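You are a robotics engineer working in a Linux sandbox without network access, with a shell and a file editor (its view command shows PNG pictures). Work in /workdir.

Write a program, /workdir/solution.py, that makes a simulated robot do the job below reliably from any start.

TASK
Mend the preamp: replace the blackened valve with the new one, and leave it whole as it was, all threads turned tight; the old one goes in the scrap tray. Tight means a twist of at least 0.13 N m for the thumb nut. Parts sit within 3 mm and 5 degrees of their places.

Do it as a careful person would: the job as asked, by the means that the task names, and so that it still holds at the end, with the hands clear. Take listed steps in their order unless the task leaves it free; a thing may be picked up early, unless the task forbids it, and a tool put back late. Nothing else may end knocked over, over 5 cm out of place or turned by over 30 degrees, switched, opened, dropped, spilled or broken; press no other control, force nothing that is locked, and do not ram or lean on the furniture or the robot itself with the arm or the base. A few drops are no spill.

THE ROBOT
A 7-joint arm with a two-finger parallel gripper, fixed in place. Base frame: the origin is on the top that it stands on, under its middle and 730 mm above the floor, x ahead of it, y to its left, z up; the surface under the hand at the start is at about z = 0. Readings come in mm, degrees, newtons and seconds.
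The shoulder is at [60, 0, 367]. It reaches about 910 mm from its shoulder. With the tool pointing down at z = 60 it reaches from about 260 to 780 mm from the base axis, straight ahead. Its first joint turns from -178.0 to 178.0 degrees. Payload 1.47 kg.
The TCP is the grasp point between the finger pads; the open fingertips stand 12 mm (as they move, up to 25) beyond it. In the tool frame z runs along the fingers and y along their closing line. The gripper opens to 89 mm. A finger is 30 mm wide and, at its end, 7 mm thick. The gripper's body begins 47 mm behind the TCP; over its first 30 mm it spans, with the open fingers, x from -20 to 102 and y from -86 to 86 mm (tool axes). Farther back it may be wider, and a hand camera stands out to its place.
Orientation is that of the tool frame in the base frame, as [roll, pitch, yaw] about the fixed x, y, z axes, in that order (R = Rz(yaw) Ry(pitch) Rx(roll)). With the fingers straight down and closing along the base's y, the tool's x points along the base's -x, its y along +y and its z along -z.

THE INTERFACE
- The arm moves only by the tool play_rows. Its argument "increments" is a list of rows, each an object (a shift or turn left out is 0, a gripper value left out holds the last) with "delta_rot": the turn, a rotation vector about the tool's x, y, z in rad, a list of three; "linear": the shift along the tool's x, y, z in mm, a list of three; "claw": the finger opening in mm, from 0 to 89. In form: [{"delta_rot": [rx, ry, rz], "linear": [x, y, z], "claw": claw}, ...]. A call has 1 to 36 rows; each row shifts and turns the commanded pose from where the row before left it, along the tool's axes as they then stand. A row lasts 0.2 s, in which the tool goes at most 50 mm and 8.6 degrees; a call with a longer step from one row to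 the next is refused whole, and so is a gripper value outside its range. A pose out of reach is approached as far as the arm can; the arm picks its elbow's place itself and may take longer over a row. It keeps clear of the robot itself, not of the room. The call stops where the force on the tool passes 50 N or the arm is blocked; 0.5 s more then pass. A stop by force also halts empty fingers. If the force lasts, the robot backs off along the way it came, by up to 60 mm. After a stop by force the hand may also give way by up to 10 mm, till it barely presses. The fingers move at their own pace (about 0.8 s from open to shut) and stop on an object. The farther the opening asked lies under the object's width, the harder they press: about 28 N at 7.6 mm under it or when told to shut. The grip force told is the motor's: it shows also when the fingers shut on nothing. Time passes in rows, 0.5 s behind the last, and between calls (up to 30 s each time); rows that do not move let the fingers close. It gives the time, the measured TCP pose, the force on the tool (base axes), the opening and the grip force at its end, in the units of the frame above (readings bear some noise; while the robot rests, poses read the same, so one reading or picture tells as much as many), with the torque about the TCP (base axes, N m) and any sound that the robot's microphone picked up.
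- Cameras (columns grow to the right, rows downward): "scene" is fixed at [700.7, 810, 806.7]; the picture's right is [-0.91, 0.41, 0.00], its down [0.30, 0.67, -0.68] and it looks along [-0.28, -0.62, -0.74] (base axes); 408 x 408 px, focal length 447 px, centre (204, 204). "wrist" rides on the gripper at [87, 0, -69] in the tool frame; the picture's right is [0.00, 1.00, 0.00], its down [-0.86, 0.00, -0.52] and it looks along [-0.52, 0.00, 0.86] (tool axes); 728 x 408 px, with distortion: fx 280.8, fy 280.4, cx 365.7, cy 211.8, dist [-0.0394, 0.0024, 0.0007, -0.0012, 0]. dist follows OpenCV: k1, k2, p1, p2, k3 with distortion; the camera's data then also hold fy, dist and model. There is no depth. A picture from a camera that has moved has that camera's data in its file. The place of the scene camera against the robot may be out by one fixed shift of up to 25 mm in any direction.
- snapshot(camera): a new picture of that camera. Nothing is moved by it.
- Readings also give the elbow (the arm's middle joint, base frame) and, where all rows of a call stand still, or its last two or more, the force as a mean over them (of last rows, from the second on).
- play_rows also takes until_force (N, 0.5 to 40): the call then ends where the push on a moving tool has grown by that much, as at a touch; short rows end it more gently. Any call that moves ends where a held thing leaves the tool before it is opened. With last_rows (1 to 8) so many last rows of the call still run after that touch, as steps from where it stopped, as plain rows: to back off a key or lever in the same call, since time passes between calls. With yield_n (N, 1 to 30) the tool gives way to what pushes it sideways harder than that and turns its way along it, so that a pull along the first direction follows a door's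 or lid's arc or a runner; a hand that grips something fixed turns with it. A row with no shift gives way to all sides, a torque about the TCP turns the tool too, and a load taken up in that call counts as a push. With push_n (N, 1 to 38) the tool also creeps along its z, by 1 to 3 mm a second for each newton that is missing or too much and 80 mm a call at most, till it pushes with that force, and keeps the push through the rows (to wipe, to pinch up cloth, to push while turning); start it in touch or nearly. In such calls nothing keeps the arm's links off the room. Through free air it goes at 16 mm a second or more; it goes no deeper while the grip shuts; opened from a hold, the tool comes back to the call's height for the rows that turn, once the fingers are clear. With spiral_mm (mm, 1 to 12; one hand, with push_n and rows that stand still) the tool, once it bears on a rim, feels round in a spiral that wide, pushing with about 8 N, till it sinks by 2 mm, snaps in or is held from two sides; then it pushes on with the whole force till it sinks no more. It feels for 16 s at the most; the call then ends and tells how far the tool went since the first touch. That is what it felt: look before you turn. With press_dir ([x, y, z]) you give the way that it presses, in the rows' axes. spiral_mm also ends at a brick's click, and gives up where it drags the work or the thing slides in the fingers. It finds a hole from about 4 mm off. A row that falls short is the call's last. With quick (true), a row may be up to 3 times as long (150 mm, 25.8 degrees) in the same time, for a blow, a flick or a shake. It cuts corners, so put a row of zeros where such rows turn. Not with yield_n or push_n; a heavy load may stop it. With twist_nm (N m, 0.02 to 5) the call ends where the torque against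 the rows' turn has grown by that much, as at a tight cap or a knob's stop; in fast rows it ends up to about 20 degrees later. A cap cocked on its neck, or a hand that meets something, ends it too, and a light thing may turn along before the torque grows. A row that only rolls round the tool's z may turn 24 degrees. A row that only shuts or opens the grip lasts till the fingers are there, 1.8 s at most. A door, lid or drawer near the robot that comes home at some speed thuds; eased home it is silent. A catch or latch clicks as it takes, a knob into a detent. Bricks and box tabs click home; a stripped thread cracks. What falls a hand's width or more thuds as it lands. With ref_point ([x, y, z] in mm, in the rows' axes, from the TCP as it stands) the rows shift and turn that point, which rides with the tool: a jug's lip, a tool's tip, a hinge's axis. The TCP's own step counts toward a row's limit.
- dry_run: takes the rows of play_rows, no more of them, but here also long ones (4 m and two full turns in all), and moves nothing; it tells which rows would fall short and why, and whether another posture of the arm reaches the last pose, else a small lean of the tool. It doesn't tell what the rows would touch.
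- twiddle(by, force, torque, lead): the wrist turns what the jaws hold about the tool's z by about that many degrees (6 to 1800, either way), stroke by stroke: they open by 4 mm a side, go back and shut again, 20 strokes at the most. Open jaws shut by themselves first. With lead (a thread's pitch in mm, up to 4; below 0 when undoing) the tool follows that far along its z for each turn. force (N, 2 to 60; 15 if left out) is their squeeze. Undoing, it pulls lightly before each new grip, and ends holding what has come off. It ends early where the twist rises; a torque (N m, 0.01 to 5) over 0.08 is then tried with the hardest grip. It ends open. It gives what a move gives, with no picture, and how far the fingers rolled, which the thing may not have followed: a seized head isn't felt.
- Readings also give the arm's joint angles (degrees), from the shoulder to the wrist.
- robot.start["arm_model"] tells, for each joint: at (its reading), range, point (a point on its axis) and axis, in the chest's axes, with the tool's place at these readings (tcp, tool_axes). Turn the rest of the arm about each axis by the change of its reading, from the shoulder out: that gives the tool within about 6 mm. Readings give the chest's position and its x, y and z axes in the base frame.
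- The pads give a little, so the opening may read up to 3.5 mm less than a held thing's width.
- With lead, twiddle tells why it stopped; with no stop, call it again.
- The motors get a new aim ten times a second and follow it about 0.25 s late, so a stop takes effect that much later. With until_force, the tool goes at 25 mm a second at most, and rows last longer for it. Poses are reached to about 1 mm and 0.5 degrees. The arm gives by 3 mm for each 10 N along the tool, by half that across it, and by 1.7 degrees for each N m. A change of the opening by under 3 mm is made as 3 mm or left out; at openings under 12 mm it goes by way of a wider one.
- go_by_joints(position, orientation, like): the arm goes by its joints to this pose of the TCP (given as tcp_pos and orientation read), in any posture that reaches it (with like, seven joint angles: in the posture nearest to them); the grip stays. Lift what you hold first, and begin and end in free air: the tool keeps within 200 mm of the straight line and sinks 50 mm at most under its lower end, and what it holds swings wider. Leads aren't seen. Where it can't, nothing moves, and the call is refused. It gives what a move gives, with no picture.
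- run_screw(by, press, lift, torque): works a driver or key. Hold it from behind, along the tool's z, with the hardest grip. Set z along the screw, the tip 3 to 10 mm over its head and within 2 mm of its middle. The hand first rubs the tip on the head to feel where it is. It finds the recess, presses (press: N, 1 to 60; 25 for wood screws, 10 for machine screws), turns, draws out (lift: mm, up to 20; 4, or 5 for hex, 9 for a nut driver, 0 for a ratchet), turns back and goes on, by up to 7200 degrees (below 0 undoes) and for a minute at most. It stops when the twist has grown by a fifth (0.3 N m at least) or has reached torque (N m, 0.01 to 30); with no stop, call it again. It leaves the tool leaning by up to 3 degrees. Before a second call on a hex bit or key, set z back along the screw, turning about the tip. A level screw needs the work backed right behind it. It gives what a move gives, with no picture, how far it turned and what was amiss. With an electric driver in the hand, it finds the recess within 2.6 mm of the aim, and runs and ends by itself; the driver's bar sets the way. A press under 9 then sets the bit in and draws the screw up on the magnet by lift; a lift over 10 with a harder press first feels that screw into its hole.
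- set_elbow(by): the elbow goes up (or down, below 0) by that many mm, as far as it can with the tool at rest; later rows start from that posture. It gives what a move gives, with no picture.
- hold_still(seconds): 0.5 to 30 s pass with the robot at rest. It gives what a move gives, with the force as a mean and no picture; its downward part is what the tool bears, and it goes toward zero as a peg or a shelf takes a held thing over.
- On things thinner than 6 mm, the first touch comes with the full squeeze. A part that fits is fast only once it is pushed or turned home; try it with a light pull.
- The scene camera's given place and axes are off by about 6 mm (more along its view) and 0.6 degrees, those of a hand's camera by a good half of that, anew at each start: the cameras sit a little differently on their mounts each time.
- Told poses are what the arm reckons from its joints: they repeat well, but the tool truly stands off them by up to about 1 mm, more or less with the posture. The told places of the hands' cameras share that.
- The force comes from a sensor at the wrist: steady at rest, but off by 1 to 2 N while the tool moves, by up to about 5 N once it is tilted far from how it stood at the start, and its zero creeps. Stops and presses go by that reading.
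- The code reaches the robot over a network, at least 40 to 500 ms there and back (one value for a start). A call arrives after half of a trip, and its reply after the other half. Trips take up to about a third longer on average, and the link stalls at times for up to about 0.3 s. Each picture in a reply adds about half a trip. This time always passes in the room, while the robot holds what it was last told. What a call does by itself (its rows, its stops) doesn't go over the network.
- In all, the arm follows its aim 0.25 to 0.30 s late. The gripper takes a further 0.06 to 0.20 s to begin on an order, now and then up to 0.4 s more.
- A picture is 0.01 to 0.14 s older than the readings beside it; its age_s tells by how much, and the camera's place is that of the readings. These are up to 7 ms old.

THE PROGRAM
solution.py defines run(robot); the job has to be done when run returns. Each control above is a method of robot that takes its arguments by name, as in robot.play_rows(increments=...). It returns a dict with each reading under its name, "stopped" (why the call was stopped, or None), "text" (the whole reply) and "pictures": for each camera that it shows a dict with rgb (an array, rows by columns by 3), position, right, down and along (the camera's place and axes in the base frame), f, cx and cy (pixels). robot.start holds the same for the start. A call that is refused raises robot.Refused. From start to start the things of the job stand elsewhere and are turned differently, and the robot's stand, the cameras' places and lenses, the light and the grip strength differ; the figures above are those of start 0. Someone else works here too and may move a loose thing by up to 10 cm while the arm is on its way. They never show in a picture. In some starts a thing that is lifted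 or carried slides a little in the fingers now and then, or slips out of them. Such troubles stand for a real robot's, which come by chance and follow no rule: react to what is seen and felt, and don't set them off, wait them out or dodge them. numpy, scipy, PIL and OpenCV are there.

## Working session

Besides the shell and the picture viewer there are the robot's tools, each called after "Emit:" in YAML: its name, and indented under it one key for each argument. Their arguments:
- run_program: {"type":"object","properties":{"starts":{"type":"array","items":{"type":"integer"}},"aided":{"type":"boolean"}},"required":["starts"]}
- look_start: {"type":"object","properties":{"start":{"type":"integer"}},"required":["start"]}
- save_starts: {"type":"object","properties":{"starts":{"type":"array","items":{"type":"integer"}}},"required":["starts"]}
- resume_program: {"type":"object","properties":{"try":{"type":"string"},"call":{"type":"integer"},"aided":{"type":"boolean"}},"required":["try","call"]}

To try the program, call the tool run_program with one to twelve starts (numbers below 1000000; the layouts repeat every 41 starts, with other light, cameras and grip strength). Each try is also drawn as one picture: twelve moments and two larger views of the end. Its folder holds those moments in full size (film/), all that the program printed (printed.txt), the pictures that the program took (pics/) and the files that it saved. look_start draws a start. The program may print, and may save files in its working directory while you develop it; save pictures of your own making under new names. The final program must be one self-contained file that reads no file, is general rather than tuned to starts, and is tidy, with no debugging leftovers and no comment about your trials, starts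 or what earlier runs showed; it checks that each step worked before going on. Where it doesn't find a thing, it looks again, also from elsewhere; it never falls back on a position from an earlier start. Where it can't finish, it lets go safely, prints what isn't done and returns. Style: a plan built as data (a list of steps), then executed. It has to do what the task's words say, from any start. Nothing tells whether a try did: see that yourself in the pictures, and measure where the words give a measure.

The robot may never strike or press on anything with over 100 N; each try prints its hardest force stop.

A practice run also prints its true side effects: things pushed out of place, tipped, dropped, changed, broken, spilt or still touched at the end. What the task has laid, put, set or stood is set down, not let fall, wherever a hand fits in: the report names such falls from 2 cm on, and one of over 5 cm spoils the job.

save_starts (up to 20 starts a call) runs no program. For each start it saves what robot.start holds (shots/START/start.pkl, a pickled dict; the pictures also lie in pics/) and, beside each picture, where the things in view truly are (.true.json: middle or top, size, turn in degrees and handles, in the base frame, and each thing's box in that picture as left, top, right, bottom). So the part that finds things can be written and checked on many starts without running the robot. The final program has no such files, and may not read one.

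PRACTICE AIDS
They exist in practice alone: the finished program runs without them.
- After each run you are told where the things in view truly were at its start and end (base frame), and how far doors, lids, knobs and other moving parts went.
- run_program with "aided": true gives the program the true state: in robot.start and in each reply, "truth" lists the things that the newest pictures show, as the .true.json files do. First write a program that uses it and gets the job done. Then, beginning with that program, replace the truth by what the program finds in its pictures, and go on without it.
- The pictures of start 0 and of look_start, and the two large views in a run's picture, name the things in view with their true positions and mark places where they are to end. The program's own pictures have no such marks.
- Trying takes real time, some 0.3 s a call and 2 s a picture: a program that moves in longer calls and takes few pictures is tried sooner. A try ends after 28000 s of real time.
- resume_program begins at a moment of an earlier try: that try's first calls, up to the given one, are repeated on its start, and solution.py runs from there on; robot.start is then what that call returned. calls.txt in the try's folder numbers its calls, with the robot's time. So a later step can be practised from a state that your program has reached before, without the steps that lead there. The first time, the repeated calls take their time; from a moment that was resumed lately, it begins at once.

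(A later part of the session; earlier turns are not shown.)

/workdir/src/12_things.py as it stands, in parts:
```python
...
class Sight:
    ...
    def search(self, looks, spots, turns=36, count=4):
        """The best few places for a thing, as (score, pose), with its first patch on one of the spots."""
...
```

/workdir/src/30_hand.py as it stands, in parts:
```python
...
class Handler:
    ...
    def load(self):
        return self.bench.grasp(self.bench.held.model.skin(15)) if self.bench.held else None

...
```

```bash
cd /workdir; grep -n 'FAILED\|^==' runs/031_start0/trace.txt runs/031_start5/trace.txt runs/031_start7/trace.txt | cut -c1-140; W=200 dev/ctx 031 0 "get tight" 24 2
```

```text
runs/031_start0/trace.txt:1:== find the things on the bench 0
runs/031_start0/trace.txt:16:== calibrate the hand camera 2
runs/031_start0/trace.txt:34:== bring the preamp within reach 3
runs/031_start0/trace.txt:35:== take off the left thumb nut 3
runs/031_start0/trace.txt:89:== take off the right thumb nut 4
runs/031_start0/trace.txt:142:== take off the guard 5
runs/031_start0/trace.txt:165:== tell which valve is blackened 5
runs/031_start0/trace.txt:175:== pull the blackened valve 6
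runs/031_start0/trace.txt:189:== lay the blackened valve in the scrap tray 6
runs/031_start0/trace.txt:215:== fit the new valve 7
runs/031_start0/trace.txt:346:== put the guard back 13
runs/031_start0/trace.txt:451:== screw on the left thumb nut 13
runs/031_start0/trace.txt:613:   FAILED the left thumb nut doesn't get tight
runs/031_start0/trace.txt:653:== screw on the right thumb nut 17
runs/031_start0/trace.txt:753:   FAILED the right thumb nut doesn't get tight
runs/031_start0/trace.txt:792:== slide the preamp back 22
runs/031_start5/trace.txt:1:== find the things on the bench 0
runs/031_start5/trace.txt:16:== calibrate the hand camera 2
runs/031_start5/trace.txt:32:== bring the preamp within reach 3
runs/031_start5/trace.txt:48:== take off the left thumb nut 3
runs/031_start5/trace.txt:102:== take off the right thumb nut 4
runs/031_start5/trace.txt:155:== take off the guard 5
runs/031_start5/trace.txt:178:== tell which valve is blackened 5
runs/031_start5/trace.txt:188:== pull the blackened valve 5
runs/031_start5/trace.txt:202:== lay the blackened valve in the scrap tray 5
runs/031_start5/trace.txt:227:== fit the new valve 7
runs/031_start5/trace.txt:322:   FAILED the stripe on the new valve is not to be seen
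runs/031_start5/trace.txt:365:   FAILED the new valve isn't where it was
runs/031_start5/trace.txt:401:   FAILED the new valve isn't where it was
runs/031_start7/trace.txt:1:== find the things on the bench 0
runs/031_start7/trace.txt:16:== calibrate the hand camera 2
runs/031_start7/trace.txt:32:== bring the preamp within reach 3
runs/031_start7/trace.txt:33:== take off the left thumb nut 3
runs/031_start7/trace.txt:86:== take off the right thumb nut 4
runs/031_start7/trace.txt:139:== take off the guard 5
runs/031_start7/trace.txt:162:== tell which valve is blackened 6
runs/031_start7/trace.txt:172:== pull the blackened valve 6
runs/031_start7/trace.txt:186:== lay the blackened valve in the scrap tray 6
runs/031_start7/trace.txt:210:== fit the new valve 7
runs/031_start7/trace.txt:296:   FAILED the stripe on the new valve is not to be seen
runs/031_start7/trace.txt:329:   FAILED the new valve isn't where it was
runs/031_start7/trace.txt:362:   FAILED the new valve isn't where it was
#428 713.40 grip<shut_on<screw_down [566.6,452.9,133.5] az -168.30 q7 -136 F [-0.5,-2.1,0.1] Mz 0.00 gap 19.20 
#429 717.10 roll<screw_down<fit_nut {'twist_nm': 0.1} [566.7,451.4,133.3] az -108.80 q7 141 F [-4.5,-6.1,3.3] Mz 0.02 gap 19.20 
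#430 718.90 grip<screw_down<fit_nut [566.7,451.4,133.3] az -109.10 q7 141 F [-0.1,-0.7,0.1] Mz 0.00 gap 32.50 
#431 722.20 roll<roll_to<screw_down [566.8,453.3,132.5] az -167.90 q7 -136 F [-0.2,-0.5,-0.6] Mz -0.01 gap 32.50 
#432 723.60 grip<shut_on<screw_down [566.9,453.1,132.3] az -168.10 q7 -136 F [-0.1,-0.4,-0.3] Mz 0.02 gap 20.10 
#433 727.00 roll<screw_down<fit_nut {'twist_nm': 0.1} [567.3,453.0,132.0] az -108.50 q7 141 F [-0.5,-1.8,2.4] Mz -0.01 gap 20.10 
#434 728.10 grip<screw_down<fit_nut [567.2,452.9,130.6] az -108.50 q7 141 F [0.0,-0.6,-0.2] Mz 0.01 gap 31.60 
#435 731.50 roll<roll_to<screw_down [567.5,453.0,131.7] az -168.20 q7 -136 F [-0.3,-0.5,-0.3] Mz -0.01 gap 31.60 
#436 733.00 grip<shut_on<screw_down [567.4,453.3,131.0] az -168.40 q7 -135 F [0.0,-0.2,-0.3] Mz 0.02 gap 20.10 
#437 736.80 roll<screw_down<fit_nut {'twist_nm': 0.1} [567.4,453.5,131.0] az -108.50 q7 141 F [-0.7,-1.2,2.4] Mz 0.03 gap 20.10 
#438 737.90 grip<screw_down<fit_nut [567.9,453.1,130.5] az -108.50 q7 142 F [0.8,-1.0,1.7] Mz 0.00 gap 31.90 
#439 741.30 roll<roll_to<screw_down [567.0,453.4,129.8] az -168.10 q7 -136 F [-0.1,-0.5,-0.3] Mz 0.01 gap 31.90 
#440 742.60 grip<shut_on<screw_down [567.4,453.2,130.3] az -168.30 q7 -136 F [0.3,-1.0,0.8] Mz 0.01 gap 18.90 
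#441 744.20 roll<screw_down<fit_nut {'twist_nm': 0.1} [567.5,453.5,130.3] az 125.40 q7 -74 F [-0.1,-0.4,0.6] Mz -0.02 gap 18.90 STOP stopped in row 5: the torque grew by the amount asked 
#442 745.80 grip<screw_down<fit_nut [567.4,453.5,130.1] az 125.90 q7 -75 F [-0.4,-0.7,-0.1] Mz 0.00 gap 32.50 
#443 747.30 roll<roll_to<screw_down [567.9,453.4,130.5] az 42.00 q7 2 F [-0.1,-0.6,-0.1] Mz 0.00 gap 32.50 
#444 748.30 settle<screw_down<fit_nut [567.9,453.4,133.6] az 42.10 q7 2 F [-0.1,-0.7,-0.2] Mz 0.00 gap 32.50 
#445 749.30 settle<screw_down<fit_nut [566.8,454.0,133.1] az 42.20 q7 2 F [-0.1,-0.8,-0.2] Mz 0.00 gap 32.50 
#446 750.30 settle<screw_down<fit_nut [567.4,452.5,133.5] az 42.10 q7 2 F [-0.2,-0.6,-0.3] Mz -0.01 gap 32.50 
#447 751.20 settle<screw_down<fit_nut [567.4,452.6,133.4] az 42.10 q7 2 F [-0.1,-0.6,-0.2] Mz 0.00 gap 32.50 
#448 757.20 twiddle<<genexpr><screw_down {'by': 40,'torque': 0.22,'lead': 0.8,'force': 30} [567.3,452.5,133.7] az 2.30 q7 39 F [-0.1,-1.0,-0.5] Mz -0.01 gap 30.70 fingers rolled: 40.0 | strokes: 1
#449 763.20 twiddle<<genexpr><screw_down {'by': 40,'torque': 0.22,'lead': 0.8,'force': 30} [567.7,453.0,133.2] az -37.90 q7 76 F [0.0,-0.8,-0.2] Mz 0.00 gap 30.70 fingers rolled: 40.0 | strokes: 1
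#450 769.20 twiddle<<genexpr><screw_down {'by': 40,'torque': 0.22,'lead': 0.8,'force': 30} [567.5,453.2,133.2] az -77.80 q7 112 F [-0.4,-0.9,-0.2] Mz 0.00 gap 30.70 fingers rolled: 40.0 | strokes: 1
#451 775.20 twiddle<<genexpr><screw_down {'by': 40,'torque': 0.22,'lead': 0.8,'force': 30} [567.3,453.4,133.2] az -117.90 q7 150 F [0.0,-0.5,0.1] Mz 0.00 gap 29.40 fingers rolled: 40.0 | strokes: 1
 FAILED the left thumb nut doesn't get tight
#452 776.60 grip<recover [567.3,453.4,133.1] az -117.90 q7 150 F [0.1,-0.5,0.1] Mz 0.00 gap 43.70 
#453 779.30 touch<touch<recover uf15 [567.9,453.5,178.4] az -117.90 q7 150 F [0.2,-0.6,-0.4] Mz -0.01 gap 43.70 
```

```bash
cd /workdir; sed -n '451,653p' runs/031_start0/trace.txt | grep -v 'search\|^$\|survey\|travel<' | sed -e 's/stopped in row \([0-9]*\): the force on the tool changed.*/touch@\1/' -e "s/{'until_force': \([0-9.]*\)}/uf\1/" -e 's/, /,/g' -e 's/  */ /g' -e 's/<fit_nut//' | grep -v 'grip<screw_down\|roll_to' | cut -c1-150 | awk 'NR<=200' | grep -v 'settle' | head -110
```

```text
== screw on the left thumb nut 13
#326 580.90 touch<touch<travel uf10 [614.6,210.0,71.7] az 75.10 q7 -53 F [-0.2,-0.6,-0.4] Mz 0.01 gap 37.50 
#327 look
 fit 58 match 0.96 moved [-0.77 0.07 -0.02] [ 0. -0. 0.]
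 seen left thumb nut True [614.33 210.32 -0.02] -180.00 err [-0.7 -0.7] true z 7.0 yaw 108.0 tilt 0
#328 582.20 come_down<close_on<pick_up [614.6,211.0,60.8] az 75.10 q7 -53 F [0.1,-0.4,0.2] Mz -0.01 gap 37.50 
#329 584.80 touch<touch<come_down uf6 [614.1,210.3,27.2] az 75.10 q7 -53 F [-0.6,-0.3,0.1] Mz 0.00 gap 37.50 
#330 586.10 grip<shut_on<close_on [614.0,210.2,27.1] az 75.10 q7 -53 F [-0.6,-0.2,0.1] Mz 0.01 gap 19.20 
 hold [ 0.25 -0. 27.12] [ 179.9 -0.03 -104.9 ]
#331 587.40 pick_up<fetch [614.1,210.3,36.3] az 75.10 q7 -53 F [-0.3,-0.5,-0.5] Mz -0.01 gap 19.20 
#332 588.50 pick_up<fetch [614.1,210.1,71.6] az 75.10 q7 -53 F [0.0,-0.7,0.0] Mz 0.00 gap 19.20 
#335 594.70 touch<touch<travel uf10 [567.5,453.6,167.2] az -22.90 q7 64 F [-0.2,-0.3,-0.1] Mz 0.00 gap 19.20 
#336 look
 best(1) 58 match 1.00 moved [ 0.46 -0.72 -1.16] [0. 0.01 0. ]
 grasp [ 0.96 0.48 28.28] [-179.9 -0.01 90. ] vs home
 fit 398 match 0.92 moved [ 0.15 -0.15 0.77] [ 0.28 0.17 -0.08]
 seen preamp True [535.47 377.75 0.77] -113.26 err [-1. -1.4] true z 58.0 yaw -113.0 tilt 0
#337 596.40 line_up [565.6,451.7,153.7] az -23.40 q7 65 F [-0.1,-0.3,-0.8] Mz 0.00 gap 19.20 
#338 599.10 touch<touch<line_up uf3.0 [566.1,452.3,142.2] az -23.40 q7 65 F [0.0,-0.4,0.6] Mz 0.00 gap 19.20 STOP touch@9
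#339 look
 best(1) 58 match 0.94 moved [ 1.41 -0.64 -0.01] [ 0. 0. -0.]
 grasp [ 2.49 0.52 26.51] [-179.89 -0.01 90. ] vs home [ 1.95 -1.69 9.59]
#340 600.50 line_up [565.6,451.9,145.1] az -23.40 q7 65 F [-0.1,-0.7,-0.9] Mz 0.00 gap 19.20 
#345 606.00 touch<touch<sink uf4 [564.5,454.9,142.2] az -23.40 q7 65 F [-0.4,-0.5,0.4] Mz 0.00 gap 19.20 STOP touch@5
#346 look
 best(1) 58 match 0.97 moved [ 0.05 -0. -0. ] [0. 0. 0.]
 grasp [ 2.53 0.5 26.42] [-179.89 -0.01 90. ] vs home [-0.05 -3.72 9.59]
#347 607.30 sink [564.4,454.9,144.9] az -23.40 q7 65 F [-0.2,-0.3,-0.6] Mz 0.00 gap 19.20 
#352 612.70 touch<touch<sink uf4 [565.3,454.7,142.1] az -23.40 q7 65 F [0.1,-0.4,0.0] Mz 0.00 gap 19.20 STOP touch@4
#353 look
 best(1) 58 match 0.94 moved [ 0.1 -0.04 -0. ] [0. 0.01 0. ]
 grasp [ 2.64 0.5 26.31] [-179.89 -0.02 90. ] vs home [-0.07 -3.15 9.6 ]
#354 614.00 sink [565.0,454.6,144.8] az -23.40 q7 65 F [-0.1,-0.5,-0.4] Mz -0.01 gap 19.20 
#356 616.80 touch<touch<sink uf4 [565.3,455.0,142.1] az -23.40 q7 65 F [-0.1,-0.5,0.0] Mz 0.00 gap 19.20 STOP touch@5
#357 look
 best(1) 58 match 0.88 moved [ 0. -0.03 -0. ] [ 0. 0. -0.]
 grasp [ 2.65 0.52 26.3 ] [-179.88 -0.02 90. ] vs home [-0.22 -2.98 9.6 ]
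#358 618.00 sink [565.1,454.7,145.1] az -23.40 q7 65 F [0.1,-0.2,-0.5] Mz -0.01 gap 19.20 
#363 623.70 touch<touch<sink uf4 [565.5,455.2,142.1] az -23.40 q7 65 F [-0.4,-0.7,0.4] Mz 0.01 gap 19.20 STOP touch@5
#364 look
 best(1) 58 match 0.94 moved [ 0.01 0.02 -0. ] [ 0. 0.01 -0. ]
 grasp [ 2.65 0.51 26.32] [-179.88 -0.03 90. ] vs home [-0.56 -2.94 9.6 ]
#365 625.10 sink [565.4,454.6,145.3] az -23.40 q7 65 F [-0.1,-0.5,-0.6] Mz -0.01 gap 19.20 
#367 627.90 touch<touch<sink uf4 [565.4,455.5,142.1] az -23.40 q7 65 F [-0.3,-1.0,0.4] Mz 0.00 gap 19.20 STOP touch@5
#368 look
 best(1) 58 match 0.94 moved [-0.06 0.03 -0. ] [ 0. 0.01 -0. ]
 grasp [ 2.59 0.5 26.41] [-179.88 -0.04 90. ] vs home [-0.88 -3.24 9.6 ]
#369 629.20 sink [564.9,455.4,145.0] az -23.40 q7 65 F [0.0,-0.5,-0.6] Mz -0.01 gap 19.20 
#374 635.00 touch<touch<sink uf4 [564.5,456.1,142.0] az -23.40 q7 65 F [0.0,-0.5,0.1] Mz 0.00 gap 19.20 STOP touch@5
#375 look
 best(1) 58 match 1.00 moved [-0.06 0.01 -0. ] [ 0. 0.01 -0. ]
 grasp [ 2.53 0.51 26.47] [-179.87 -0.04 90. ] vs home [-0.99 -4.14 9.59]
#376 636.30 sink [564.6,456.0,144.9] az -23.40 q7 65 F [-0.1,-0.4,-0.5] Mz -0.02 gap 19.20 
#381 642.00 touch<touch<sink uf4 [564.9,455.5,142.1] az -23.40 q7 65 F [0.2,-0.3,0.1] Mz 0.00 gap 19.20 STOP touch@6
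#382 look
 best(1) 58 match 0.91 moved [-0. 0.02 -0. ] [ 0. 0.01 -0. ]
 grasp [ 2.52 0.5 26.46] [-179.87 -0.05 90. ] vs home [-0.63 -3.76 9.6 ]
#383 643.30 sink [564.3,454.3,144.9] az -23.40 q7 65 F [-0.2,-0.5,-0.6] Mz -0.01 gap 19.20 
#387 648.10 touch<touch<sink uf4 [565.4,454.1,141.9] az -23.40 q7 65 F [0.1,-0.2,0.1] Mz -0.01 gap 19.20 STOP touch@5
#388 look
 best(1) 58 match 0.91 moved [-1.49 0.63 -1.82] [ 0. 0.01 -0. ]
 grasp [ 0.91 0.51 28.29] [-179.86 -0.06 90. ] vs home [ 0.32 -4.47 7.69]
#389 649.40 sink [564.6,453.8,145.6] az -23.40 q7 65 F [-0.2,-0.4,-0.6] Mz 0.00 gap 19.20 
#394 655.50 touch<touch<sink uf4 [567.2,454.0,142.2] az -23.40 q7 65 F [-0.6,-0.6,0.1] Mz 0.00 gap 19.20 STOP touch@7
#395 look
 best(1) 58 match 0.91 moved [-0.2 0.11 -0.27] [ 0. 0.01 -0. ]
 grasp [ 0.68 0.49 28.56] [-179.86 -0.06 90. ] vs home [-0.35 -2.87 7.56]
#396 656.70 sink [566.9,454.0,147.0] az -23.40 q7 65 F [-0.1,-0.5,-1.0] Mz 0.00 gap 19.20 
#401 662.90 touch<touch<sink uf4 [569.0,453.4,137.3] az -23.40 q7 65 F [0.6,-0.8,0.3] Mz -0.01 gap 19.20 STOP touch@7
#402 663.80 let_go [569.0,453.4,137.3] az -23.40 q7 65 F [2.6,0.0,-1.9] Mz 0.00 gap 19.20 
#403 665.20 grip<let_go [568.5,454.2,138.4] az -23.40 q7 65 F [0.0,-0.4,-0.4] Mz 0.01 gap 32.50 
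#404 666.80 let_go [568.6,454.2,182.8] az -23.50 q7 65 F [0.0,-0.6,-0.8] Mz -0.01 gap 32.50 
#406 look
 fit 456 match 0.69 moved [-0.29 0.04 0.52] [0.07 0.01 0.1 ]
 best(45) 456 match 0.75 moved [-1.68 -4.28 0.44] [ 0.09 0. -0.13]
 best(45) 456 match 0.67 moved [ 3.75 11.26 0.43] [ 0.09 0.25 -0.36]
 seen preamp True [535.11 377.78 0.44] -113.13 err [-1.3 -1.3] true z 58.0 yaw -113.0 tilt 0
#407 671.40 come_down<straddle<screw_down [567.1,453.3,171.0] az 41.80 q7 0 F [-0.1,-0.6,-0.2] Mz -0.01 gap 32.50 
#408 674.00 touch<touch<come_down uf6 [566.9,453.3,137.9] az 41.80 q7 0 F [-0.2,-0.6,-0.1] Mz 0.00 gap 32.50 
#410 677.70 grip<shut_on<screw_down [567.4,452.8,137.9] az -168.10 q7 -138 F [-0.2,-3.0,0.0] Mz 0.00 gap 19.20 
#411 678.70 screw_down [567.4,452.8,137.9] az -168.10 q7 -138 F [-1.3,-3.1,2.9] Mz -0.01 gap 19.20 
#412 682.10 roll<screw_down {'twist_nm': 0.1} [568.4,452.2,137.7] az -108.70 q7 139 F [-1.4,-4.5,4.9] Mz 0.01 gap 18.90 
#414 684.90 screw_down [566.9,453.8,136.9] az -108.40 q7 139 F [0.0,-0.5,-0.4] Mz -0.01 gap 32.50 
#416 689.60 grip<shut_on<screw_down [567.5,452.8,136.3] az -168.10 q7 -137 F [-0.6,-1.7,0.1] Mz 0.01 gap 20.10 
#417 690.50 screw_down [567.5,452.8,136.3] az -168.10 q7 -137 F [-0.9,-1.8,1.8] Mz -0.01 gap 20.10 
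#418 694.20 roll<screw_down {'twist_nm': 0.1} [568.4,452.3,135.9] az -108.60 q7 140 F [2.5,-1.6,2.7] Mz 0.01 gap 19.50 
#420 696.80 screw_down [567.2,453.3,134.7] az -108.30 q7 140 F [-0.4,-0.5,-0.3] Mz -0.01 gap 31.60 
#422 701.50 grip<shut_on<screw_down [567.2,452.6,135.6] az -168.30 q7 -137 F [-0.2,-2.4,0.2] Mz 0.01 gap 20.10 
#423 702.50 screw_down [567.2,452.6,135.6] az -168.30 q7 -137 F [-1.1,-3.2,2.9] Mz -0.01 gap 20.10 
#424 706.00 roll<screw_down {'twist_nm': 0.1} [568.2,451.6,135.2] az -108.50 q7 140 F [-2.0,-5.1,5.5] Mz 0.01 gap 20.10 
#426 708.70 screw_down [566.9,453.7,133.9] az -108.10 q7 140 F [0.0,-0.8,-0.1] Mz 0.00 gap 31.90 
#428 713.40 grip<shut_on<screw_down [566.6,452.9,133.5] az -168.30 q7 -136 F [-0.5,-2.1,0.1] Mz 0.00 gap 19.20 
#429 717.10 roll<screw_down {'twist_nm': 0.1} [566.7,451.4,133.3] az -108.80 q7 141 F [-4.5,-6.1,3.3] Mz 0.02 gap 19.20 
#432 723.60 grip<shut_on<screw_down [566.9,453.1,132.3] az -168.10 q7 -136 F [-0.1,-0.4,-0.3] Mz 0.02 gap 20.10 
#433 727.00 roll<screw_down {'twist_nm': 0.1} [567.3,453.0,132.0] az -108.50 q7 141 F [-0.5,-1.8,2.4] Mz -0.01 gap 20.10 
#436 733.00 grip<shut_on<screw_down [567.4,453.3,131.0] az -168.40 q7 -135 F [0.0,-0.2,-0.3] Mz 0.02 gap 20.10 
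#437 736.80 roll<screw_down {'twist_nm': 0.1} [567.4,453.5,131.0] az -108.50 q7 141 F [-0.7,-1.2,2.4] Mz 0.03 gap 20.10 
#440 742.60 grip<shut_on<screw_down [567.4,453.2,130.3] az -168.30 q7 -136 F [0.3,-1.0,0.8] Mz 0.01 gap 18.90 
#441 744.20 roll<screw_down {'twist_nm': 0.1} [567.5,453.5,130.3] az 125.40 q7 -74 F [-0.1,-0.4,0.6] Mz -0.02 gap 18.90 STOP stopped in row 5: the tor
#448 757.20 twiddle<<genexpr><screw_down {'by': 40,'torque': 0.22,'lead': 0.8,'force': 30} [567.3,452.5,133.7] az 2.30 q7 39 F [-0.1,-1.0,-0.5] Mz -0.
#449 763.20 twiddle<<genexpr><screw_down {'by': 40,'torque': 0.22,'lead': 0.8,'force': 30} [567.7,453.0,133.2] az -37.90 q7 76 F [0.0,-0.8,-0.2] Mz 0.
#450 769.20 twiddle<<genexpr><screw_down {'by': 40,'torque': 0.22,'lead': 0.8,'force': 30} [567.5,453.2,133.2] az -77.80 q7 112 F [-0.4,-0.9,-0.2] Mz 
#451 775.20 twiddle<<genexpr><screw_down {'by': 40,'torque': 0.22,'lead': 0.8,'force': 30} [567.3,453.4,133.2] az -117.90 q7 150 F [0.0,-0.5,0.1] Mz 0
 FAILED the left thumb nut doesn't get tight
#452 776.60 grip<recover [567.3,453.4,133.1] az -117.90 q7 150 F [0.1,-0.5,0.1] Mz 0.00 gap 43.70 
#453 779.30 touch<touch<recover uf15 [567.9,453.5,178.4] az -117.90 q7 150 F [0.2,-0.6,-0.4] Mz -0.01 gap 43.70 
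#456 look
#458 look
#460 look
 seen preamp True [534.82 374.81 0. ] -113.00 err [-0.6 -4.2] true z 58.0 yaw -113.0 tilt 0
```

```bash
cd /workdir; grep -A14 '^#339 ' runs/031_start0/trace.txt | cut -c1-190 | sed -e 's/, /,/g'; python - <<'E'
import pickle,numpy as np
R=pickle.load(open('/workdir/runs/031_start0/views.pkl','rb'))
np.set_printoptions(precision=2,suppress=True)
for r in R:
    if r['n'] in (336,339,346,353,357,388,395,406): print(r['n'],r['tool'][0],r['tool'][1][:,2],r['parts']['preamp'][1][0],r['parts']['preamp'][1][1][:,2], [ (t['name'],t.get('centre')) for t in r['truth'] if 'nut' in t['name'] or 'guard' in t['name']])
E
```

```text
#339 look
   best(1) 58 match 0.94 moved [ 1.41 -0.64 -0.01] [ 0.  0. -0.]
   grasp [ 2.49  0.52 26.51] [-179.89   -0.01   90.  ] vs home [ 1.95 -1.69  9.59]
#340 600.50 line_up<fit_nut  [565.6,451.9,145.1] az -23.40 q7 65 F [-0.1,-0.7,-0.9] Mz 0.00 gap 19.20  
#341 601.40 settle<sink<fit_nut  [565.4,454.2,146.0] az -23.40 q7 65 F [-0.1,-0.7,-0.5] Mz -0.01 gap 19.20  
#342 602.40 settle<sink<fit_nut  [565.3,454.1,144.2] az -23.40 q7 65 F [-0.3,-0.5,-0.4] Mz -0.01 gap 19.20  
#343 603.30 settle<sink<fit_nut  [565.6,455.0,146.9] az -23.40 q7 65 F [0.0,-0.6,-0.4] Mz -0.01 gap 19.20  
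#344 604.30 settle<sink<fit_nut  [563.9,454.2,145.3] az -23.40 q7 65 F [-0.1,-0.3,-0.6] Mz -0.01 gap 19.20  
#345 606.00 touch<touch<sink {'until_force': 4} [564.5,454.9,142.2] az -23.40 q7 65 F [-0.4,-0.5,0.4] Mz 0.00 gap 19.20 STOP stopped in row 5: the force on the tool changed by as much as
#346 look
   best(1) 58 match 0.97 moved [ 0.05 -0.   -0.  ] [0. 0. 0.]
   grasp [ 2.53  0.5  26.42] [-179.89   -0.01   90.  ] vs home [-0.05 -3.72  9.59]
#347 607.30 sink<fit_nut  [564.4,454.9,144.9] az -23.40 q7 65 F [-0.2,-0.3,-0.6] Mz 0.00 gap 19.20  
#348 608.30 settle<sink<fit_nut  [564.5,455.0,144.9] az -23.40 q7 65 F [-0.1,-0.3,-0.5] Mz -0.01 gap 19.20  
#349 609.30 settle<sink<fit_nut  [565.2,453.4,145.9] az -23.40 q7 65 F [0.0,-0.4,-0.4] Mz -0.01 gap 19.20  
336 [564.75 454.8  167.6 ] [-0.01 -0.   -1.  ] [535.32 377.9   -0.  ] [0. 0. 1.] [('valve guard', [535.0, 378.0, 100.0]), ('thumb nut', [567.0, 454.0, 147.0]), ('thumb nut', [541.0, 181.0, 7.0])]
339 [563.03 453.37 142.51] [-0.01 -0.   -1.  ] [535.47 377.75   0.77] [-0.01 -0.    1.  ] [('valve guard', [535.0, 378.0, 100.0]), ('thumb nut', [565.0, 453.0, 122.0]), ('thumb nut', [541.0, 181.0, 7.0])]
346 [561.92 456.01 142.43] [-0.01 -0.   -1.  ] [535.47 377.75   0.77] [-0.01 -0.    1.  ] [('valve guard', [535.0, 378.0, 100.0]), ('thumb nut', [564.0, 456.0, 122.0]), ('thumb nut', [541.0, 181.0, 7.0])]
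353 [562.34 455.82 142.33] [-0.01 -0.   -1.  ] [535.47 377.75   0.77] [-0.01 -0.    1.  ] [('valve guard', [535.0, 378.0, 100.0]), ('thumb nut', [565.0, 455.0, 122.0]), ('thumb nut', [541.0, 181.0, 7.0])]
357 [562.55 455.92 142.31] [-0.01 -0.   -1.  ] [535.47 377.75   0.77] [-0.01 -0.    1.  ] [('valve guard', [535.0, 378.0, 100.0]), ('thumb nut', [565.0, 456.0, 122.0]), ('thumb nut', [541.0, 181.0, 7.0])]
388 [562.56 455.32 142.39] [-0.01 -0.   -1.  ] [535.47 377.75   0.77] [-0.01 -0.    1.  ] [('valve guard', [535.0, 378.0, 100.0]), ('thumb nut', [565.0, 455.0, 122.0]), ('thumb nut', [541.0, 181.0, 7.0])]
395 [564.52 455.2  142.52] [-0.01 -0.   -1.  ] [535.47 377.75   0.77] [-0.01 -0.    1.  ] [('valve guard', [535.0, 378.0, 100.0]), ('thumb nut', [567.0, 455.0, 122.0]), ('thumb nut', [541.0, 181.0, 7.0])]
406 [564.32 452.2  184.36] [-0. -0. -1.] [535.47 377.75   0.77] [-0.01 -0.    1.  ] [('valve guard', [535.0, 378.0, 100.0]), ('thumb nut', [568.0, 454.0, 117.0]), ('thumb nut', [541.0, 181.0, 7.0])]
```

```bash
cd /workdir; cat > dev/q1.py <<'E'
import pickle,numpy as np,re,sys
np.set_printoptions(precision=2,suppress=True)
for f in sys.argv[1:]:
    R=pickle.load(open(f'/workdir/runs/{f}/views.pkl','rb'))
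    P={}
    for l in open(f'/workdir/runs/{f}/trace.txt'):
        m=re.match(r'#(\d+) [\d.]+ .*?\[([-\d.]+), ([-\d.]+), ([-\d.]+)\] az',l)
        if m: P[int(m[1])]=np.array(list(map(float,m.groups()[1:])))
    print(f)
    for r in R[::5]:
        if r['n']-1 in P: print(r['n'],r['tool'][1].T@(r['tool'][0]-P[r['n']-1]),np.degrees(r['tool'][1][:2,2]))
E
python dev/q1.py 031_start0 031_start5; ls runs/031_start0 runs/031_start0/pics | head -20; cat runs/031_start0/pics/000_wrist.json; echo; cat start0/pics/000_wrist.json
```

```text
031_start0
3 [-2.08 -1.43 -0.76] [21.45 18.7 ]
16 [-2.83 -0.26 -0.37] [-0.26 -0.13]
113 [ 0.33 -0.18 -0.3 ] [0.13 0.11]
156 [-1.81 -1.77 -0.52] [ 0.13 -0.22]
192 [-1.16  1.29 -0.36] [ -0.13 -44.45]
220 [-1.68  1.25 -0.03] [-0.04  0.08]
250 [-0.42 -1.8   0.2 ] [ 0. -0.]
280 [-1.97 -1.81 -0.52] [0.14 0.15]
309 [-2.02 -1.61 -0.43] [0.14 0.2 ]
346 [-2.81  0.01 -0.21] [-0.4  -0.04]
375 [-2.78  0.18 -0.46] [-0.35 -0.03]
456 [-2.03 -1.43 -0.61] [21.41 18.59]
492 [-2.85 -0.25 -0.15] [-0.44  0.08]
563 [-1.86 -1.72 -0.2 ] [21.43 18.69]
031_start5
3 [1.76 1.67 0.32] [19.98 20.41]
16 [2.91 0.65 0.32] [ 0.08 -0.05]
75 [-0.03 -0.13  0.04] [ 0.11 -0.16]
153 [-0.35  0.54  0.08] [ 0.15 -0.22]
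183 [1.92 1.58 0.16] [ 6.18 -7.81]
223 [2.04 1.43 0.22] [ 0.02 -0.14]
250 [1.82 1.4  0.47] [19.94 20.64]
263 [2.03 1.21 0.62] [17.89  8.69]
runs/031_start0:
calls.txt
film
film.png
pics
printed.txt
solution.py
trace.txt
views.pkl

runs/031_start0/pics:
000_scene.json
000_scene.png
000_wrist.json
000_wrist.png
003_wrist.json
003_wrist.png
006_wrist.json
006_wrist.png
008_wrist.json
{"position": [149.6, 417.3, 401.5], "right": [-0.0004, 1.0, -0.0016], "down": [0.8566, 0.0011, 0.516], "along": [0.516, -0.0012, -0.8566], "f": 280.8, "cx": 365.7, "cy": 211.8, "fy": 280.4, "dist": [-0.0394, 0.0024, 0.0007, -0.0012, 0], "model": "radial", "age_s": 0.019}
{"position": [149.6, 417.3, 401.5], "right": [-0.0004, 1.0, -0.0016], "down": [0.8566, 0.0011, 0.516], "along": [0.516, -0.0012, -0.8566], "f": 280.8, "cx": 365.7, "cy": 211.8, "fy": 280.4, "dist": [-0.0394, 0.0024, 0.0007, -0.0012, 0], "model": "radial", "age_s": 0.019}
```

```bash
cd /workdir; cat > dev/q1.py <<'E'
import pickle,numpy as np,re,sys
np.set_printoptions(precision=2,suppress=True)
for f in sys.argv[1:]:
    R=pickle.load(open(f'/workdir/runs/{f}/views.pkl','rb'))
    P={}
    for l in open(f'/workdir/runs/{f}/trace.txt'):
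        m=re.match(r'#(\d+) [\d.]+ .*?\[([-\d.]+), ([-\d.]+), ([-\d.]+)\] az',l)
        if m: P[int(m[1])]=np.array(list(map(float,m.groups()[1:])))
    R=[r for r in R if r['n']-1 in P]
    A=np.vstack([np.c_[r['tool'][1],np.eye(3)] for r in R]); b=np.concatenate([r['tool'][0]-P[r['n']-1] for r in R])
    x=np.linalg.lstsq(A,b,rcond=None)[0]
    cam=R[0]['tool'][1].T@(R[0]['told'][0]-R[0]['tool'][0])
    print(f,len(R),'tool',x[:3],'base',x[3:],'res',np.abs((b-A@x).reshape(-1,3)).mean(0),'cam',cam-x[:3]*-1,'mount',R[-1]['mount'][:3])
    E=[l for l in open(f'/workdir/runs/{f}/trace.txt') if 'seen preamp' in l and 'err' in l]
    print('   ',[re.search(r'err (\[.*?\])',l)[1] for l in E[1:8]])
E
python dev/q1.py 031_start0 031_start5 031_start7 $(cd runs; ls -d 02[5-9]* 030* | head -12); cat runs/031_start0/calls.txt | head -5
```

```text
031_start0 69 tool [-1.53 -0.32  0.28] base [-1.49  0.21  0.6 ] res [0.14 0.12 0.15] cam [ 86.58   0.1  -69.34] mount [-0.03  2.93 -5.52]
    ['[-5.9 -0.4]', '[-1.3 -0.5]', '[-0.7 -1.2]', '[-0.7 -1.5]', '[-0.9 -1.2]', '[-1.  -1.2]', '[-0.7 -1. ]']
031_start5 38 tool [1.18 0.37 0.5 ] base [ 1.32 -0.56  0.39] res [0.17 0.16 0.19] cam [ 86.78  -0.03 -69.19] mount [ 1.19 -1.13 -5.11]
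    ['[0.5 4.8]', '[ 1.3 -0.6]', '[ 1.7 -0.7]', '[ 1.  -0.5]', '[ 2.1 -0.8]', '[ 1.4 -0.6]', '[ 1.7 -0.3]']
031_start7 34 tool [ 1.16 -0.8   0.49] base [1.14 1.02 0.44] res [0.11 0.09 0.17] cam [ 86.69  -0.11 -69.36] mount [-1.45  2.14  5.77]
    ['[-2.   3.2]', '[0.9 0.5]', '[1.2 0.7]', '[0.7 0.9]', '[0.7 1. ]', '[1.  1.1]', '[2.9 2.9]']
025_start0 24 tool [-1.47 -0.47  0.55] base [-1.66  0.17  0.73] res [0.28 0.22 0.26] cam [ 86.63  -0.06 -69.05] mount [-0.15  2.8  -5.58]
    ['[-6.  -0.5]', '[-1.  -0.6]', '[-2.2 -3.9]', '[-1.2 -1.2]', '[-0.7 -3.9]', '[-0.5 -1.3]', '[-0.5 -1.2]']
025_start5 27 tool [1.16 0.35 0.43] base [ 1.16 -0.59  0.21] res [0.28 0.24 0.28] cam [ 86.76  -0.05 -69.27] mount [ 1.33 -1.04 -5.05]
    ['[0.5 3.8]', '[ 1.3 -0.4]', '[ 1.9 -0.8]', '[ 1.1 -1.4]', '[ 1.7 -1.7]', '[ 1.2 -1.1]', '[ 1.2 -0.9]']
025_start7 28 tool [ 1.17 -0.84  0.81] base [1.   0.98 0.61] res [0.23 0.16 0.21] cam [ 86.7   -0.15 -69.05] mount [-1.29  1.97  5.75]
    ['[-2.5  2.2]', '[1.  0.4]', '[1.1 1. ]', '[1.4 1.4]', '[0.5 1. ]', '[0.4 1.6]', '[2.4 2.8]']
026_start0 49 tool [-1.52 -0.27  0.04] base [-1.5   0.23  0.37] res [0.18 0.18 0.34] cam [ 86.58   0.14 -69.57] mount [-0.05  2.87 -5.62]
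    ['[-6.5 -0.5]', '[-0.9 -0.5]', '[-1.2 -2.5]', '[-1.1 -1.3]', '[-0.6 -1.4]', '[-0.5 -1.2]', '[-0.6 -0.9]']
026_start5 31 tool [1.16 0.38 0.54] base [ 1.33 -0.51  0.4 ] res [0.16 0.14 0.16] cam [ 86.76  -0.02 -69.16] mount [ 1.37 -1.02 -5.2 ]
    ['[-0.1  2.2]', '[ 1.1 -0.5]', '[ 1.1 -0.9]', '[ 1.2 -1.1]', '[ 1.7 -1.5]', '[ 1.2 -1. ]', '[ 1.3 -0.7]']
026_start7 52 tool [ 1.2  -0.79  0.44] base [1.15 1.02 0.31] res [0.17 0.11 0.13] cam [ 86.72  -0.09 -69.42] mount [-1.34  2.05  5.69]
    ['[-2.5  2.7]', '[0.9 0.6]', '[1.3 0.9]', '[-0.1  4.8]', '[0.9 1.1]', '[ 0.7 -0. ]', '[0.4 0.4]']
1 1.7 s play_rows
2 4.9 s go_by_joints
3 5.1 s snapshot
4 6.9 s go_by_joints
5 7.2 s snapshotTraceback (most recent call last):
  File "/workdir/dev/q1.py", line 4, in <module>
    R=pickle.load(open(f'/workdir/runs/{f}/views.pkl','rb'))
                  ~~~~^^^^^^^^^^^^^^^^^^^^^^^^^^^^^^^^^^^^^
FileNotFoundError: [Errno 2] No such file or directory: '/workdir/runs/027_start7/views.pkl'
```

```bash
cd /workdir; cat > solution.py <<'E'
import numpy as np
from scipy.spatial.transform import Rotation
def run(robot):
    def P(tag,o):
        print(tag,o['t'],o['tcp_pos'],o['orientation'],o['wrist_force'],o['moment'],o['finger_gap'],o['stopped'],' | '.join(o['text'].split('chest axes')[-1].split('\n')[1:])[:300],[(t['centre'],t.get('tilt')) for t in o.get('truth',[]) if 'nut' in t['name'] or 'guard' in t['name']])
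    o=robot.snapshot(camera='wrist'); print(list(o)); P('snap',o)
    p=o['pictures']['wrist']; R=Rotation.from_euler('xyz',o['orientation'],degrees=True).as_matrix()
    print(R.T@np.column_stack([p[k] for k in ('right','down','along')]))
    P('touch',robot.play_rows(increments=[{'linear':[0,0,2]}]*4,until_force=3))
    P('spiral',robot.play_rows(increments=[{}]*4,push_n=8,spiral_mm=3))
    P('snap',robot.snapshot(camera='wrist'))
    P('up',robot.play_rows(increments=[{'linear':[0,0,-2]}]*5+[{'linear':[2,2,0]}]))
    P('touch',robot.play_rows(increments=[{'linear':[0,0,2]}]*5,until_force=3))
    P('spiral',robot.play_rows(increments=[{}]*4,push_n=8,spiral_mm=4))
    P('snap',robot.snapshot(camera='wrist'))
    P('up',robot.play_rows(increments=[{'linear':[0,0,-2]}]*5+[{'linear':[-1,1,0]}]))
    P('touch',robot.play_rows(increments=[{'linear':[0,0,2]}]*5,until_force=3))
    P('spiral',robot.play_rows(increments=[{}]*4,push_n=5,spiral_mm=3))
    P('snap',robot.snapshot(camera='wrist'))
E
```

```text
(no output)
```

Emit:
resume_program:
  try: "031_start0"
  call: 340
  aided: true

```text
start 0: the program crashed; ended at 615 s after 1 calls; force stops 0; side effects: preamp nut1 is still touched; picture: runs/032_start0/film.png
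truly, at the start (base frame, mm): valve preamp middle [554.0, 371.0, 58.0], turned -114.0 degrees; valve guard middle [538.0, 379.0, 100.0], turned -114.0 degrees; valve middle [550.0, 406.0, 61.0], turned -114.0 degrees; valve middle [405.0, 238.0, 15.0], turned 122.0 degrees; thumb nut middle [570.0, 454.0, 112.0], turned -114.0 degrees; thumb nut middle [505.0, 304.0, 112.0], turned -114.0 degrees; blackened valve middle [526.0, 351.0, 61.0], turned -114.0 degrees; scrap tray top [498.0, 67.0, 4.0], turned 67.0 degrees
truly, at the end (base frame, mm): valve preamp middle [553.0, 372.0, 58.0], turned -113.0 degrees; valve guard middle [536.0, 379.0, 100.0], turned -113.0 degrees; valve middle [548.0, 406.0, 61.0], turned -113.0 degrees; valve middle [525.0, 349.0, 67.0], turned -113.0 degrees; thumb nut middle [564.0, 455.0, 125.0], turned 11.0 degrees; thumb nut middle [541.0, 181.0, 7.0], turned 119.0 degrees; blackened valve middle [492.0, 74.0, 19.0], turned 46.0 degrees; valve block middle [716.0, 225.0, 10.0], turned -135.0 degrees; scrap tray middle [499.0, 67.0, 13.0], turned 67.0 degrees
['stopped', 'text', 'taken', 'truth', 'pictures']
Traceback (most recent call last):
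  File "solution.py", line 6, in run
    o=robot.snapshot(camera='wrist'); print(list(o)); P('snap',o)
                                                      ~^^^^^^^^^^
  File "solution.py", line 5, in P
    print(tag,o['t'],o['tcp_pos'],o['orientation'],o['wrist_force'],o['moment'],o['finger_gap'],o['stopped'],' | '.join(o['text'].split('chest axes')[-1].split('\n')[1:])[:300],[(t['centre'],t.get('tilt')) for t in o.get('truth',[]) if 'nut' in t['name'] or 'guard' in t['name']])
              ~^^^^^
KeyError: 't'
```

```bash
cd /workdir; sed -i "s/    o=robot.snapshot(camera='wrist'); print(list(o)); P('snap',o)/    s=robot.snapshot(camera='wrist'); print(s['text'],s['taken']); o=robot.hold_still(seconds=0.5); P('snap',o)/; s/p=o\['pictures'\]/p=s['pictures']/; s/    P('snap',robot.snapshot(camera='wrist'))/    print([(t['centre'],t.get('tilt')) for t in robot.snapshot(camera='wrist')['truth'] if 'nut' in t['name'] or 'guard' in t['name']])/" solution.py
cat >> dev/q1.py <<'E'
    res=(b-A@x).reshape(-1,3); k=np.argsort(-np.abs(res).max(1))[:4]; print('   worst',[(R[i]['n'],res[i]) for i in k])
E
python dev/q1.py 031_start0 031_start5 031_start7 026_start0| grep worst
```

```text
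   worst [(460, array([ 0.12, -0.  ,  0.76])), (458, array([-0.65,  0.05, -0.08])), (250, array([-0.35,  0.01, -0.52])), (563, array([ 0.17,  0.5 , -0.35]))]
   worst [(179, array([0.23, 0.16, 0.59])), (35, array([-0.32,  0.08, -0.51])), (177, array([-0.29,  0.47,  0.44])), (257, array([ 0.45, -0.24,  0.32]))]
   worst [(19, array([-0.02,  0.  ,  0.52])), (13, array([-0.12,  0.04, -0.5 ])), (225, array([-0.35, -0.05,  0.21])), (237, array([0.04, 0.07, 0.34]))]
   worst [(290, array([0.31, 0.81, 2.36])), (222, array([0.54, 0.23, 1.61])), (149, array([-0.07,  0.41, -0.96])), (134, array([-0.19,  0.  , -0.77]))]
```

Emit:
resume_program:
  try: "031_start0"
  call: 340
  aided: true

```text
start 0: the program ran to its end; ended at 664 s after 13 calls; force stops 0; side effects: preamp nut1 is still touched; picture: runs/033_start0/film.png
truly, at the start (base frame, mm): valve preamp middle [554.0, 371.0, 58.0], turned -114.0 degrees; valve guard middle [538.0, 379.0, 100.0], turned -114.0 degrees; valve middle [550.0, 406.0, 61.0], turned -114.0 degrees; valve middle [405.0, 238.0, 15.0], turned 122.0 degrees; thumb nut middle [570.0, 454.0, 112.0], turned -114.0 degrees; thumb nut middle [505.0, 304.0, 112.0], turned -114.0 degrees; blackened valve middle [526.0, 351.0, 61.0], turned -114.0 degrees; scrap tray top [498.0, 67.0, 4.0], turned 67.0 degrees
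truly, at the end (base frame, mm): valve preamp middle [549.0, 372.0, 58.0], turned -111.0 degrees; valve guard middle [531.0, 379.0, 101.0], turned -111.0 degrees; valve middle [542.0, 406.0, 61.0], turned -111.0 degrees; valve middle [522.0, 348.0, 67.0], turned -111.0 degrees; thumb nut middle [561.0, 455.0, 117.0], turned 11.0 degrees; thumb nut middle [541.0, 181.0, 7.0], turned 119.0 degrees; blackened valve middle [492.0, 74.0, 19.0], turned 46.0 degrees; scrap tray top [499.0, 67.0, 4.0], turned 67.0 degrees; valve block middle [716.0, 225.0, 10.0], turned -135.0 degrees; scrap tray middle [499.0, 67.0, 13.0], turned 67.0 degrees
, 0.6] [0.04, 0.06, 0.0] 19.2 stopped in row 4: it sank and bears again, or is held from two sides; the commanded pose is now the measured one stopped in row 4: it sank and bears again, or is held from two sides; the commanded pose is now the measured one [([536.0, 379.0, 100.0], 2), ([568.0, 454.0, 117.0], 0), ([541.0, 181.0, 7.0], 0)]
[([536.0, 379.0, 100.0], 2), ([568.0, 454.0, 117.0], 0), ([541.0, 181.0, 7.0], 0)]
up 630.8 [569.7, 450.9, 147.0] [179.8, -0.4, -23.4] [0.1, -0.5, -0.6] [0.1, 0.0, -0.01] 19.2 None  [([536.0, 380.0, 100.0], 2), ([569.0, 452.0, 127.0], 0), ([541.0, 181.0, 7.0], 0)]
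touch 632.5 [569.6, 451.1, 141.5] [179.8, -0.4, -23.4] [-0.2, -0.6, 0.4] [0.06, -0.01, 0.0] 19.2 stopped in row 5: the force on the tool changed by as much as was asked; the commanded pose now lies on the row's line, as far along as the tool got stopped in row 5: the force on the tool changed by as much as was asked; the commanded pose now lies on the row's line, as far along as the tool got [([536.0, 380.0, 100.0], 3), ([569.0, 452.0, 122.0], 0), ([541.0, 181.0, 7.0], 0)]
spiral 642.2 [567.9, 453.8, 136.4] [179.4, -1.2, -23.5] [-0.7, -1.2, 0.3] [0.09, -0.04, 0.0] 19.2 stopped in row 4: it sank and bears again, or is held from two sides; the commanded pose is now the measured one stopped in row 4: it sank and bears again, or is held from two sides; the commanded pose is now the measured one [([535.0, 380.0, 101.0], 3), ([568.0, 454.0, 117.0], 0), ([541.0, 181.0, 7.0], 0)]
[([535.0, 380.0, 101.0], 3), ([568.0, 454.0, 117.0], 0), ([541.0, 181.0, 7.0], 0)]
up 644.4 [566.5, 453.8, 145.9] [179.4, -1.1, -23.5] [0.1, -0.3, -0.4] [0.07, 0.02, 0.0] 18.9 None  [([535.0, 380.0, 101.0], 3), ([566.0, 454.0, 127.0], 0), ([541.0, 181.0, 7.0], 0)]
touch 646.5 [567.4, 453.9, 136.3] [179.5, -1.2, -23.5] [0.2, -0.5, 0.4] [0.11, 0.01, 0.02] 18.9 stopped in row 5: the force on the tool changed by as much as was asked; the commanded pose now lies on the row's line, as far along as the tool got stopped in row 5: the force on the tool changed by as much as was asked; the commanded pose now lies on the row's line, as far along as the tool got [([535.0, 380.0, 101.0], 3), ([567.0, 454.0, 117.0], 0), ([541.0, 181.0, 7.0], 0)]
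spiral 663.9 [561.0, 454.2, 135.6] [179.6, -0.8, -24.9] [0.0, -0.1, 4.1] [0.19, -0.09, 0.0] 18.9 None  [([531.0, 379.0, 101.0], 3), ([561.0, 455.0, 117.0], 0), ([541.0, 181.0, 7.0], 0)]
[([531.0, 379.0, 101.0], 3), ([561.0, 455.0, 117.0], 0), ([541.0, 181.0, 7.0], 0)]
```

```bash
cd /workdir; head -12 runs/033_start0/printed.txt | cut -c1-260; grep -n 'tilt' runs/031_start0/trace.txt | tail -3 | cut -c1-200; python - <<'E'
import pickle
R=pickle.load(open('/workdir/runs/031_start0/views.pkl','rb'))
print([(r['n'],t.get('tilt'),t['centre'][2]) for r in R for t in r['truth'] if 'guard' in t['name']])
E
```

```text
taken 
snap 616.3 [565.0, 454.4, 145.3] [179.9, 0.1, -23.1] [0.0, -0.4, -0.4] [0.08, 0.0, 0.0] 19.2 None  [([536.0, 379.0, 100.0], 2), ([564.0, 455.0, 125.0], 0), ([541.0, 181.0, 7.0], 0)]
[[ 6.14494087e-05 -8.55865728e-01 -5.17171296e-01]
 [ 1.00005961e+00 -1.48454896e-04  3.44859933e-04]
 [-2.54678272e-04 -5.17108068e-01  8.55905843e-01]]
touch 617.9 [565.3, 454.7, 142.0] [-180.0, 0.0, -23.1] [0.1, -0.4, 0.3] [0.09, -0.02, 0.0] 19.2 stopped in row 4: the force on the tool changed by as much as was asked; the commanded pose now lies on the row's line, as far along as the tool got stopped in row 
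spiral 628.6 [568.3, 453.5, 136.7] [179.7, -0.4, -23.4] [0.0, -0.7, 0.6] [0.04, 0.06, 0.0] 19.2 stopped in row 4: it sank and bears again, or is held from two sides; the commanded pose is now the measured one stopped in row 4: it sank and bears again, or is he
[([536.0, 379.0, 100.0], 2), ([568.0, 454.0, 117.0], 0), ([541.0, 181.0, 7.0], 0)]
up 630.8 [569.7, 450.9, 147.0] [179.8, -0.4, -23.4] [0.1, -0.5, -0.6] [0.1, 0.0, -0.01] 19.2 None  [([536.0, 380.0, 100.0], 2), ([569.0, 452.0, 127.0], 0), ([541.0, 181.0, 7.0], 0)]
touch 632.5 [569.6, 451.1, 141.5] [179.8, -0.4, -23.4] [-0.2, -0.6, 0.4] [0.06, -0.01, 0.0] 19.2 stopped in row 5: the force on the tool changed by as much as was asked; the commanded pose now lies on the row's line, as far along as the tool got stopped in row
spiral 642.2 [567.9, 453.8, 136.4] [179.4, -1.2, -23.5] [-0.7, -1.2, 0.3] [0.09, -0.04, 0.0] 19.2 stopped in row 4: it sank and bears again, or is held from two sides; the commanded pose is now the measured one stopped in row 4: it sank and bears again, or is 
[([535.0, 380.0, 101.0], 3), ([568.0, 454.0, 117.0], 0), ([541.0, 181.0, 7.0], 0)]
766:   seen scrap tray True [491.  61.   0.] -97.00 err [-8. -6.] true z 4.0 yaw 67.0 tilt None
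770:   seen blackened valve True [517.43  70.75  19.  ] 156.00 err [-0.4  2.9] true z 19.0 yaw -90.0 tilt 92
776:   seen preamp True [534.06 377.23  -0.75] -112.87 err [-1.4 -1.8] true z 58.0 yaw -113.0 tilt 0
[(3, 0, 100.0), (5, 0, 100.0), (7, 0, 100.0), (10, 0, 100.0), (13, 0, 100.0), (16, 0, 100.0), (19, 0, 100.0), (24, 0, 100.0), (64, 0, 100.0), (73, 0, 100.0), (113, 0, 100.0), (123, 0, 100.0), (132, 1, 50.0), (142, 0, 5.0), (147, 0, 5.0), (156, 0, 5.0), (167, 0, 5.0), (169, 0, 5.0), (173, 0, 5.0), (182, 0, 5.0), (192, 0, 5.0), (198, 0, 5.0), (202, 0, 5.0), (212, 0, 5.0), (216, 0, 5.0), (220, 0, 5.0), (224, 0, 5.0), (230, 0, 5.0), (234, 0, 5.0), (237, 0, 5.0), (250, 0, 5.0), (259, 0, 137.0), (262, 0, 112.0), (266, 0, 112.0), (273, 0, 112.0), (280, 0, 112.0), (287, 0, 112.0), (291, 0, 112.0), (295, 0, 112.0), (302, 0, 112.0), (309, 0, 112.0), (313, 0, 112.0), (327, 0, 100.0), (336, 0, 100.0), (339, 0, 100.0), (346, 0, 100.0), (353, 0, 100.0), (357, 0, 100.0), (364, 0, 100.0), (368, 0, 100.0), (375, 0, 100.0), (382, 0, 100.0), (388, 0, 100.0), (395, 0, 100.0), (406, 0, 100.0), (456, 0, 100.0), (458, 0, 100.0), (460, 0, 100.0), (464, 0, 100.0), (483, 0, 100.0), (492, 0, 100.0), (495, 0, 100.0), (502, 0, 100.0), (506, 0, 100.0), (517, 0, 100.0), (563, 0, 100.0), (565, 0, 100.0), (567, 0, 100.0), (571, 0, 100.0)]
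```

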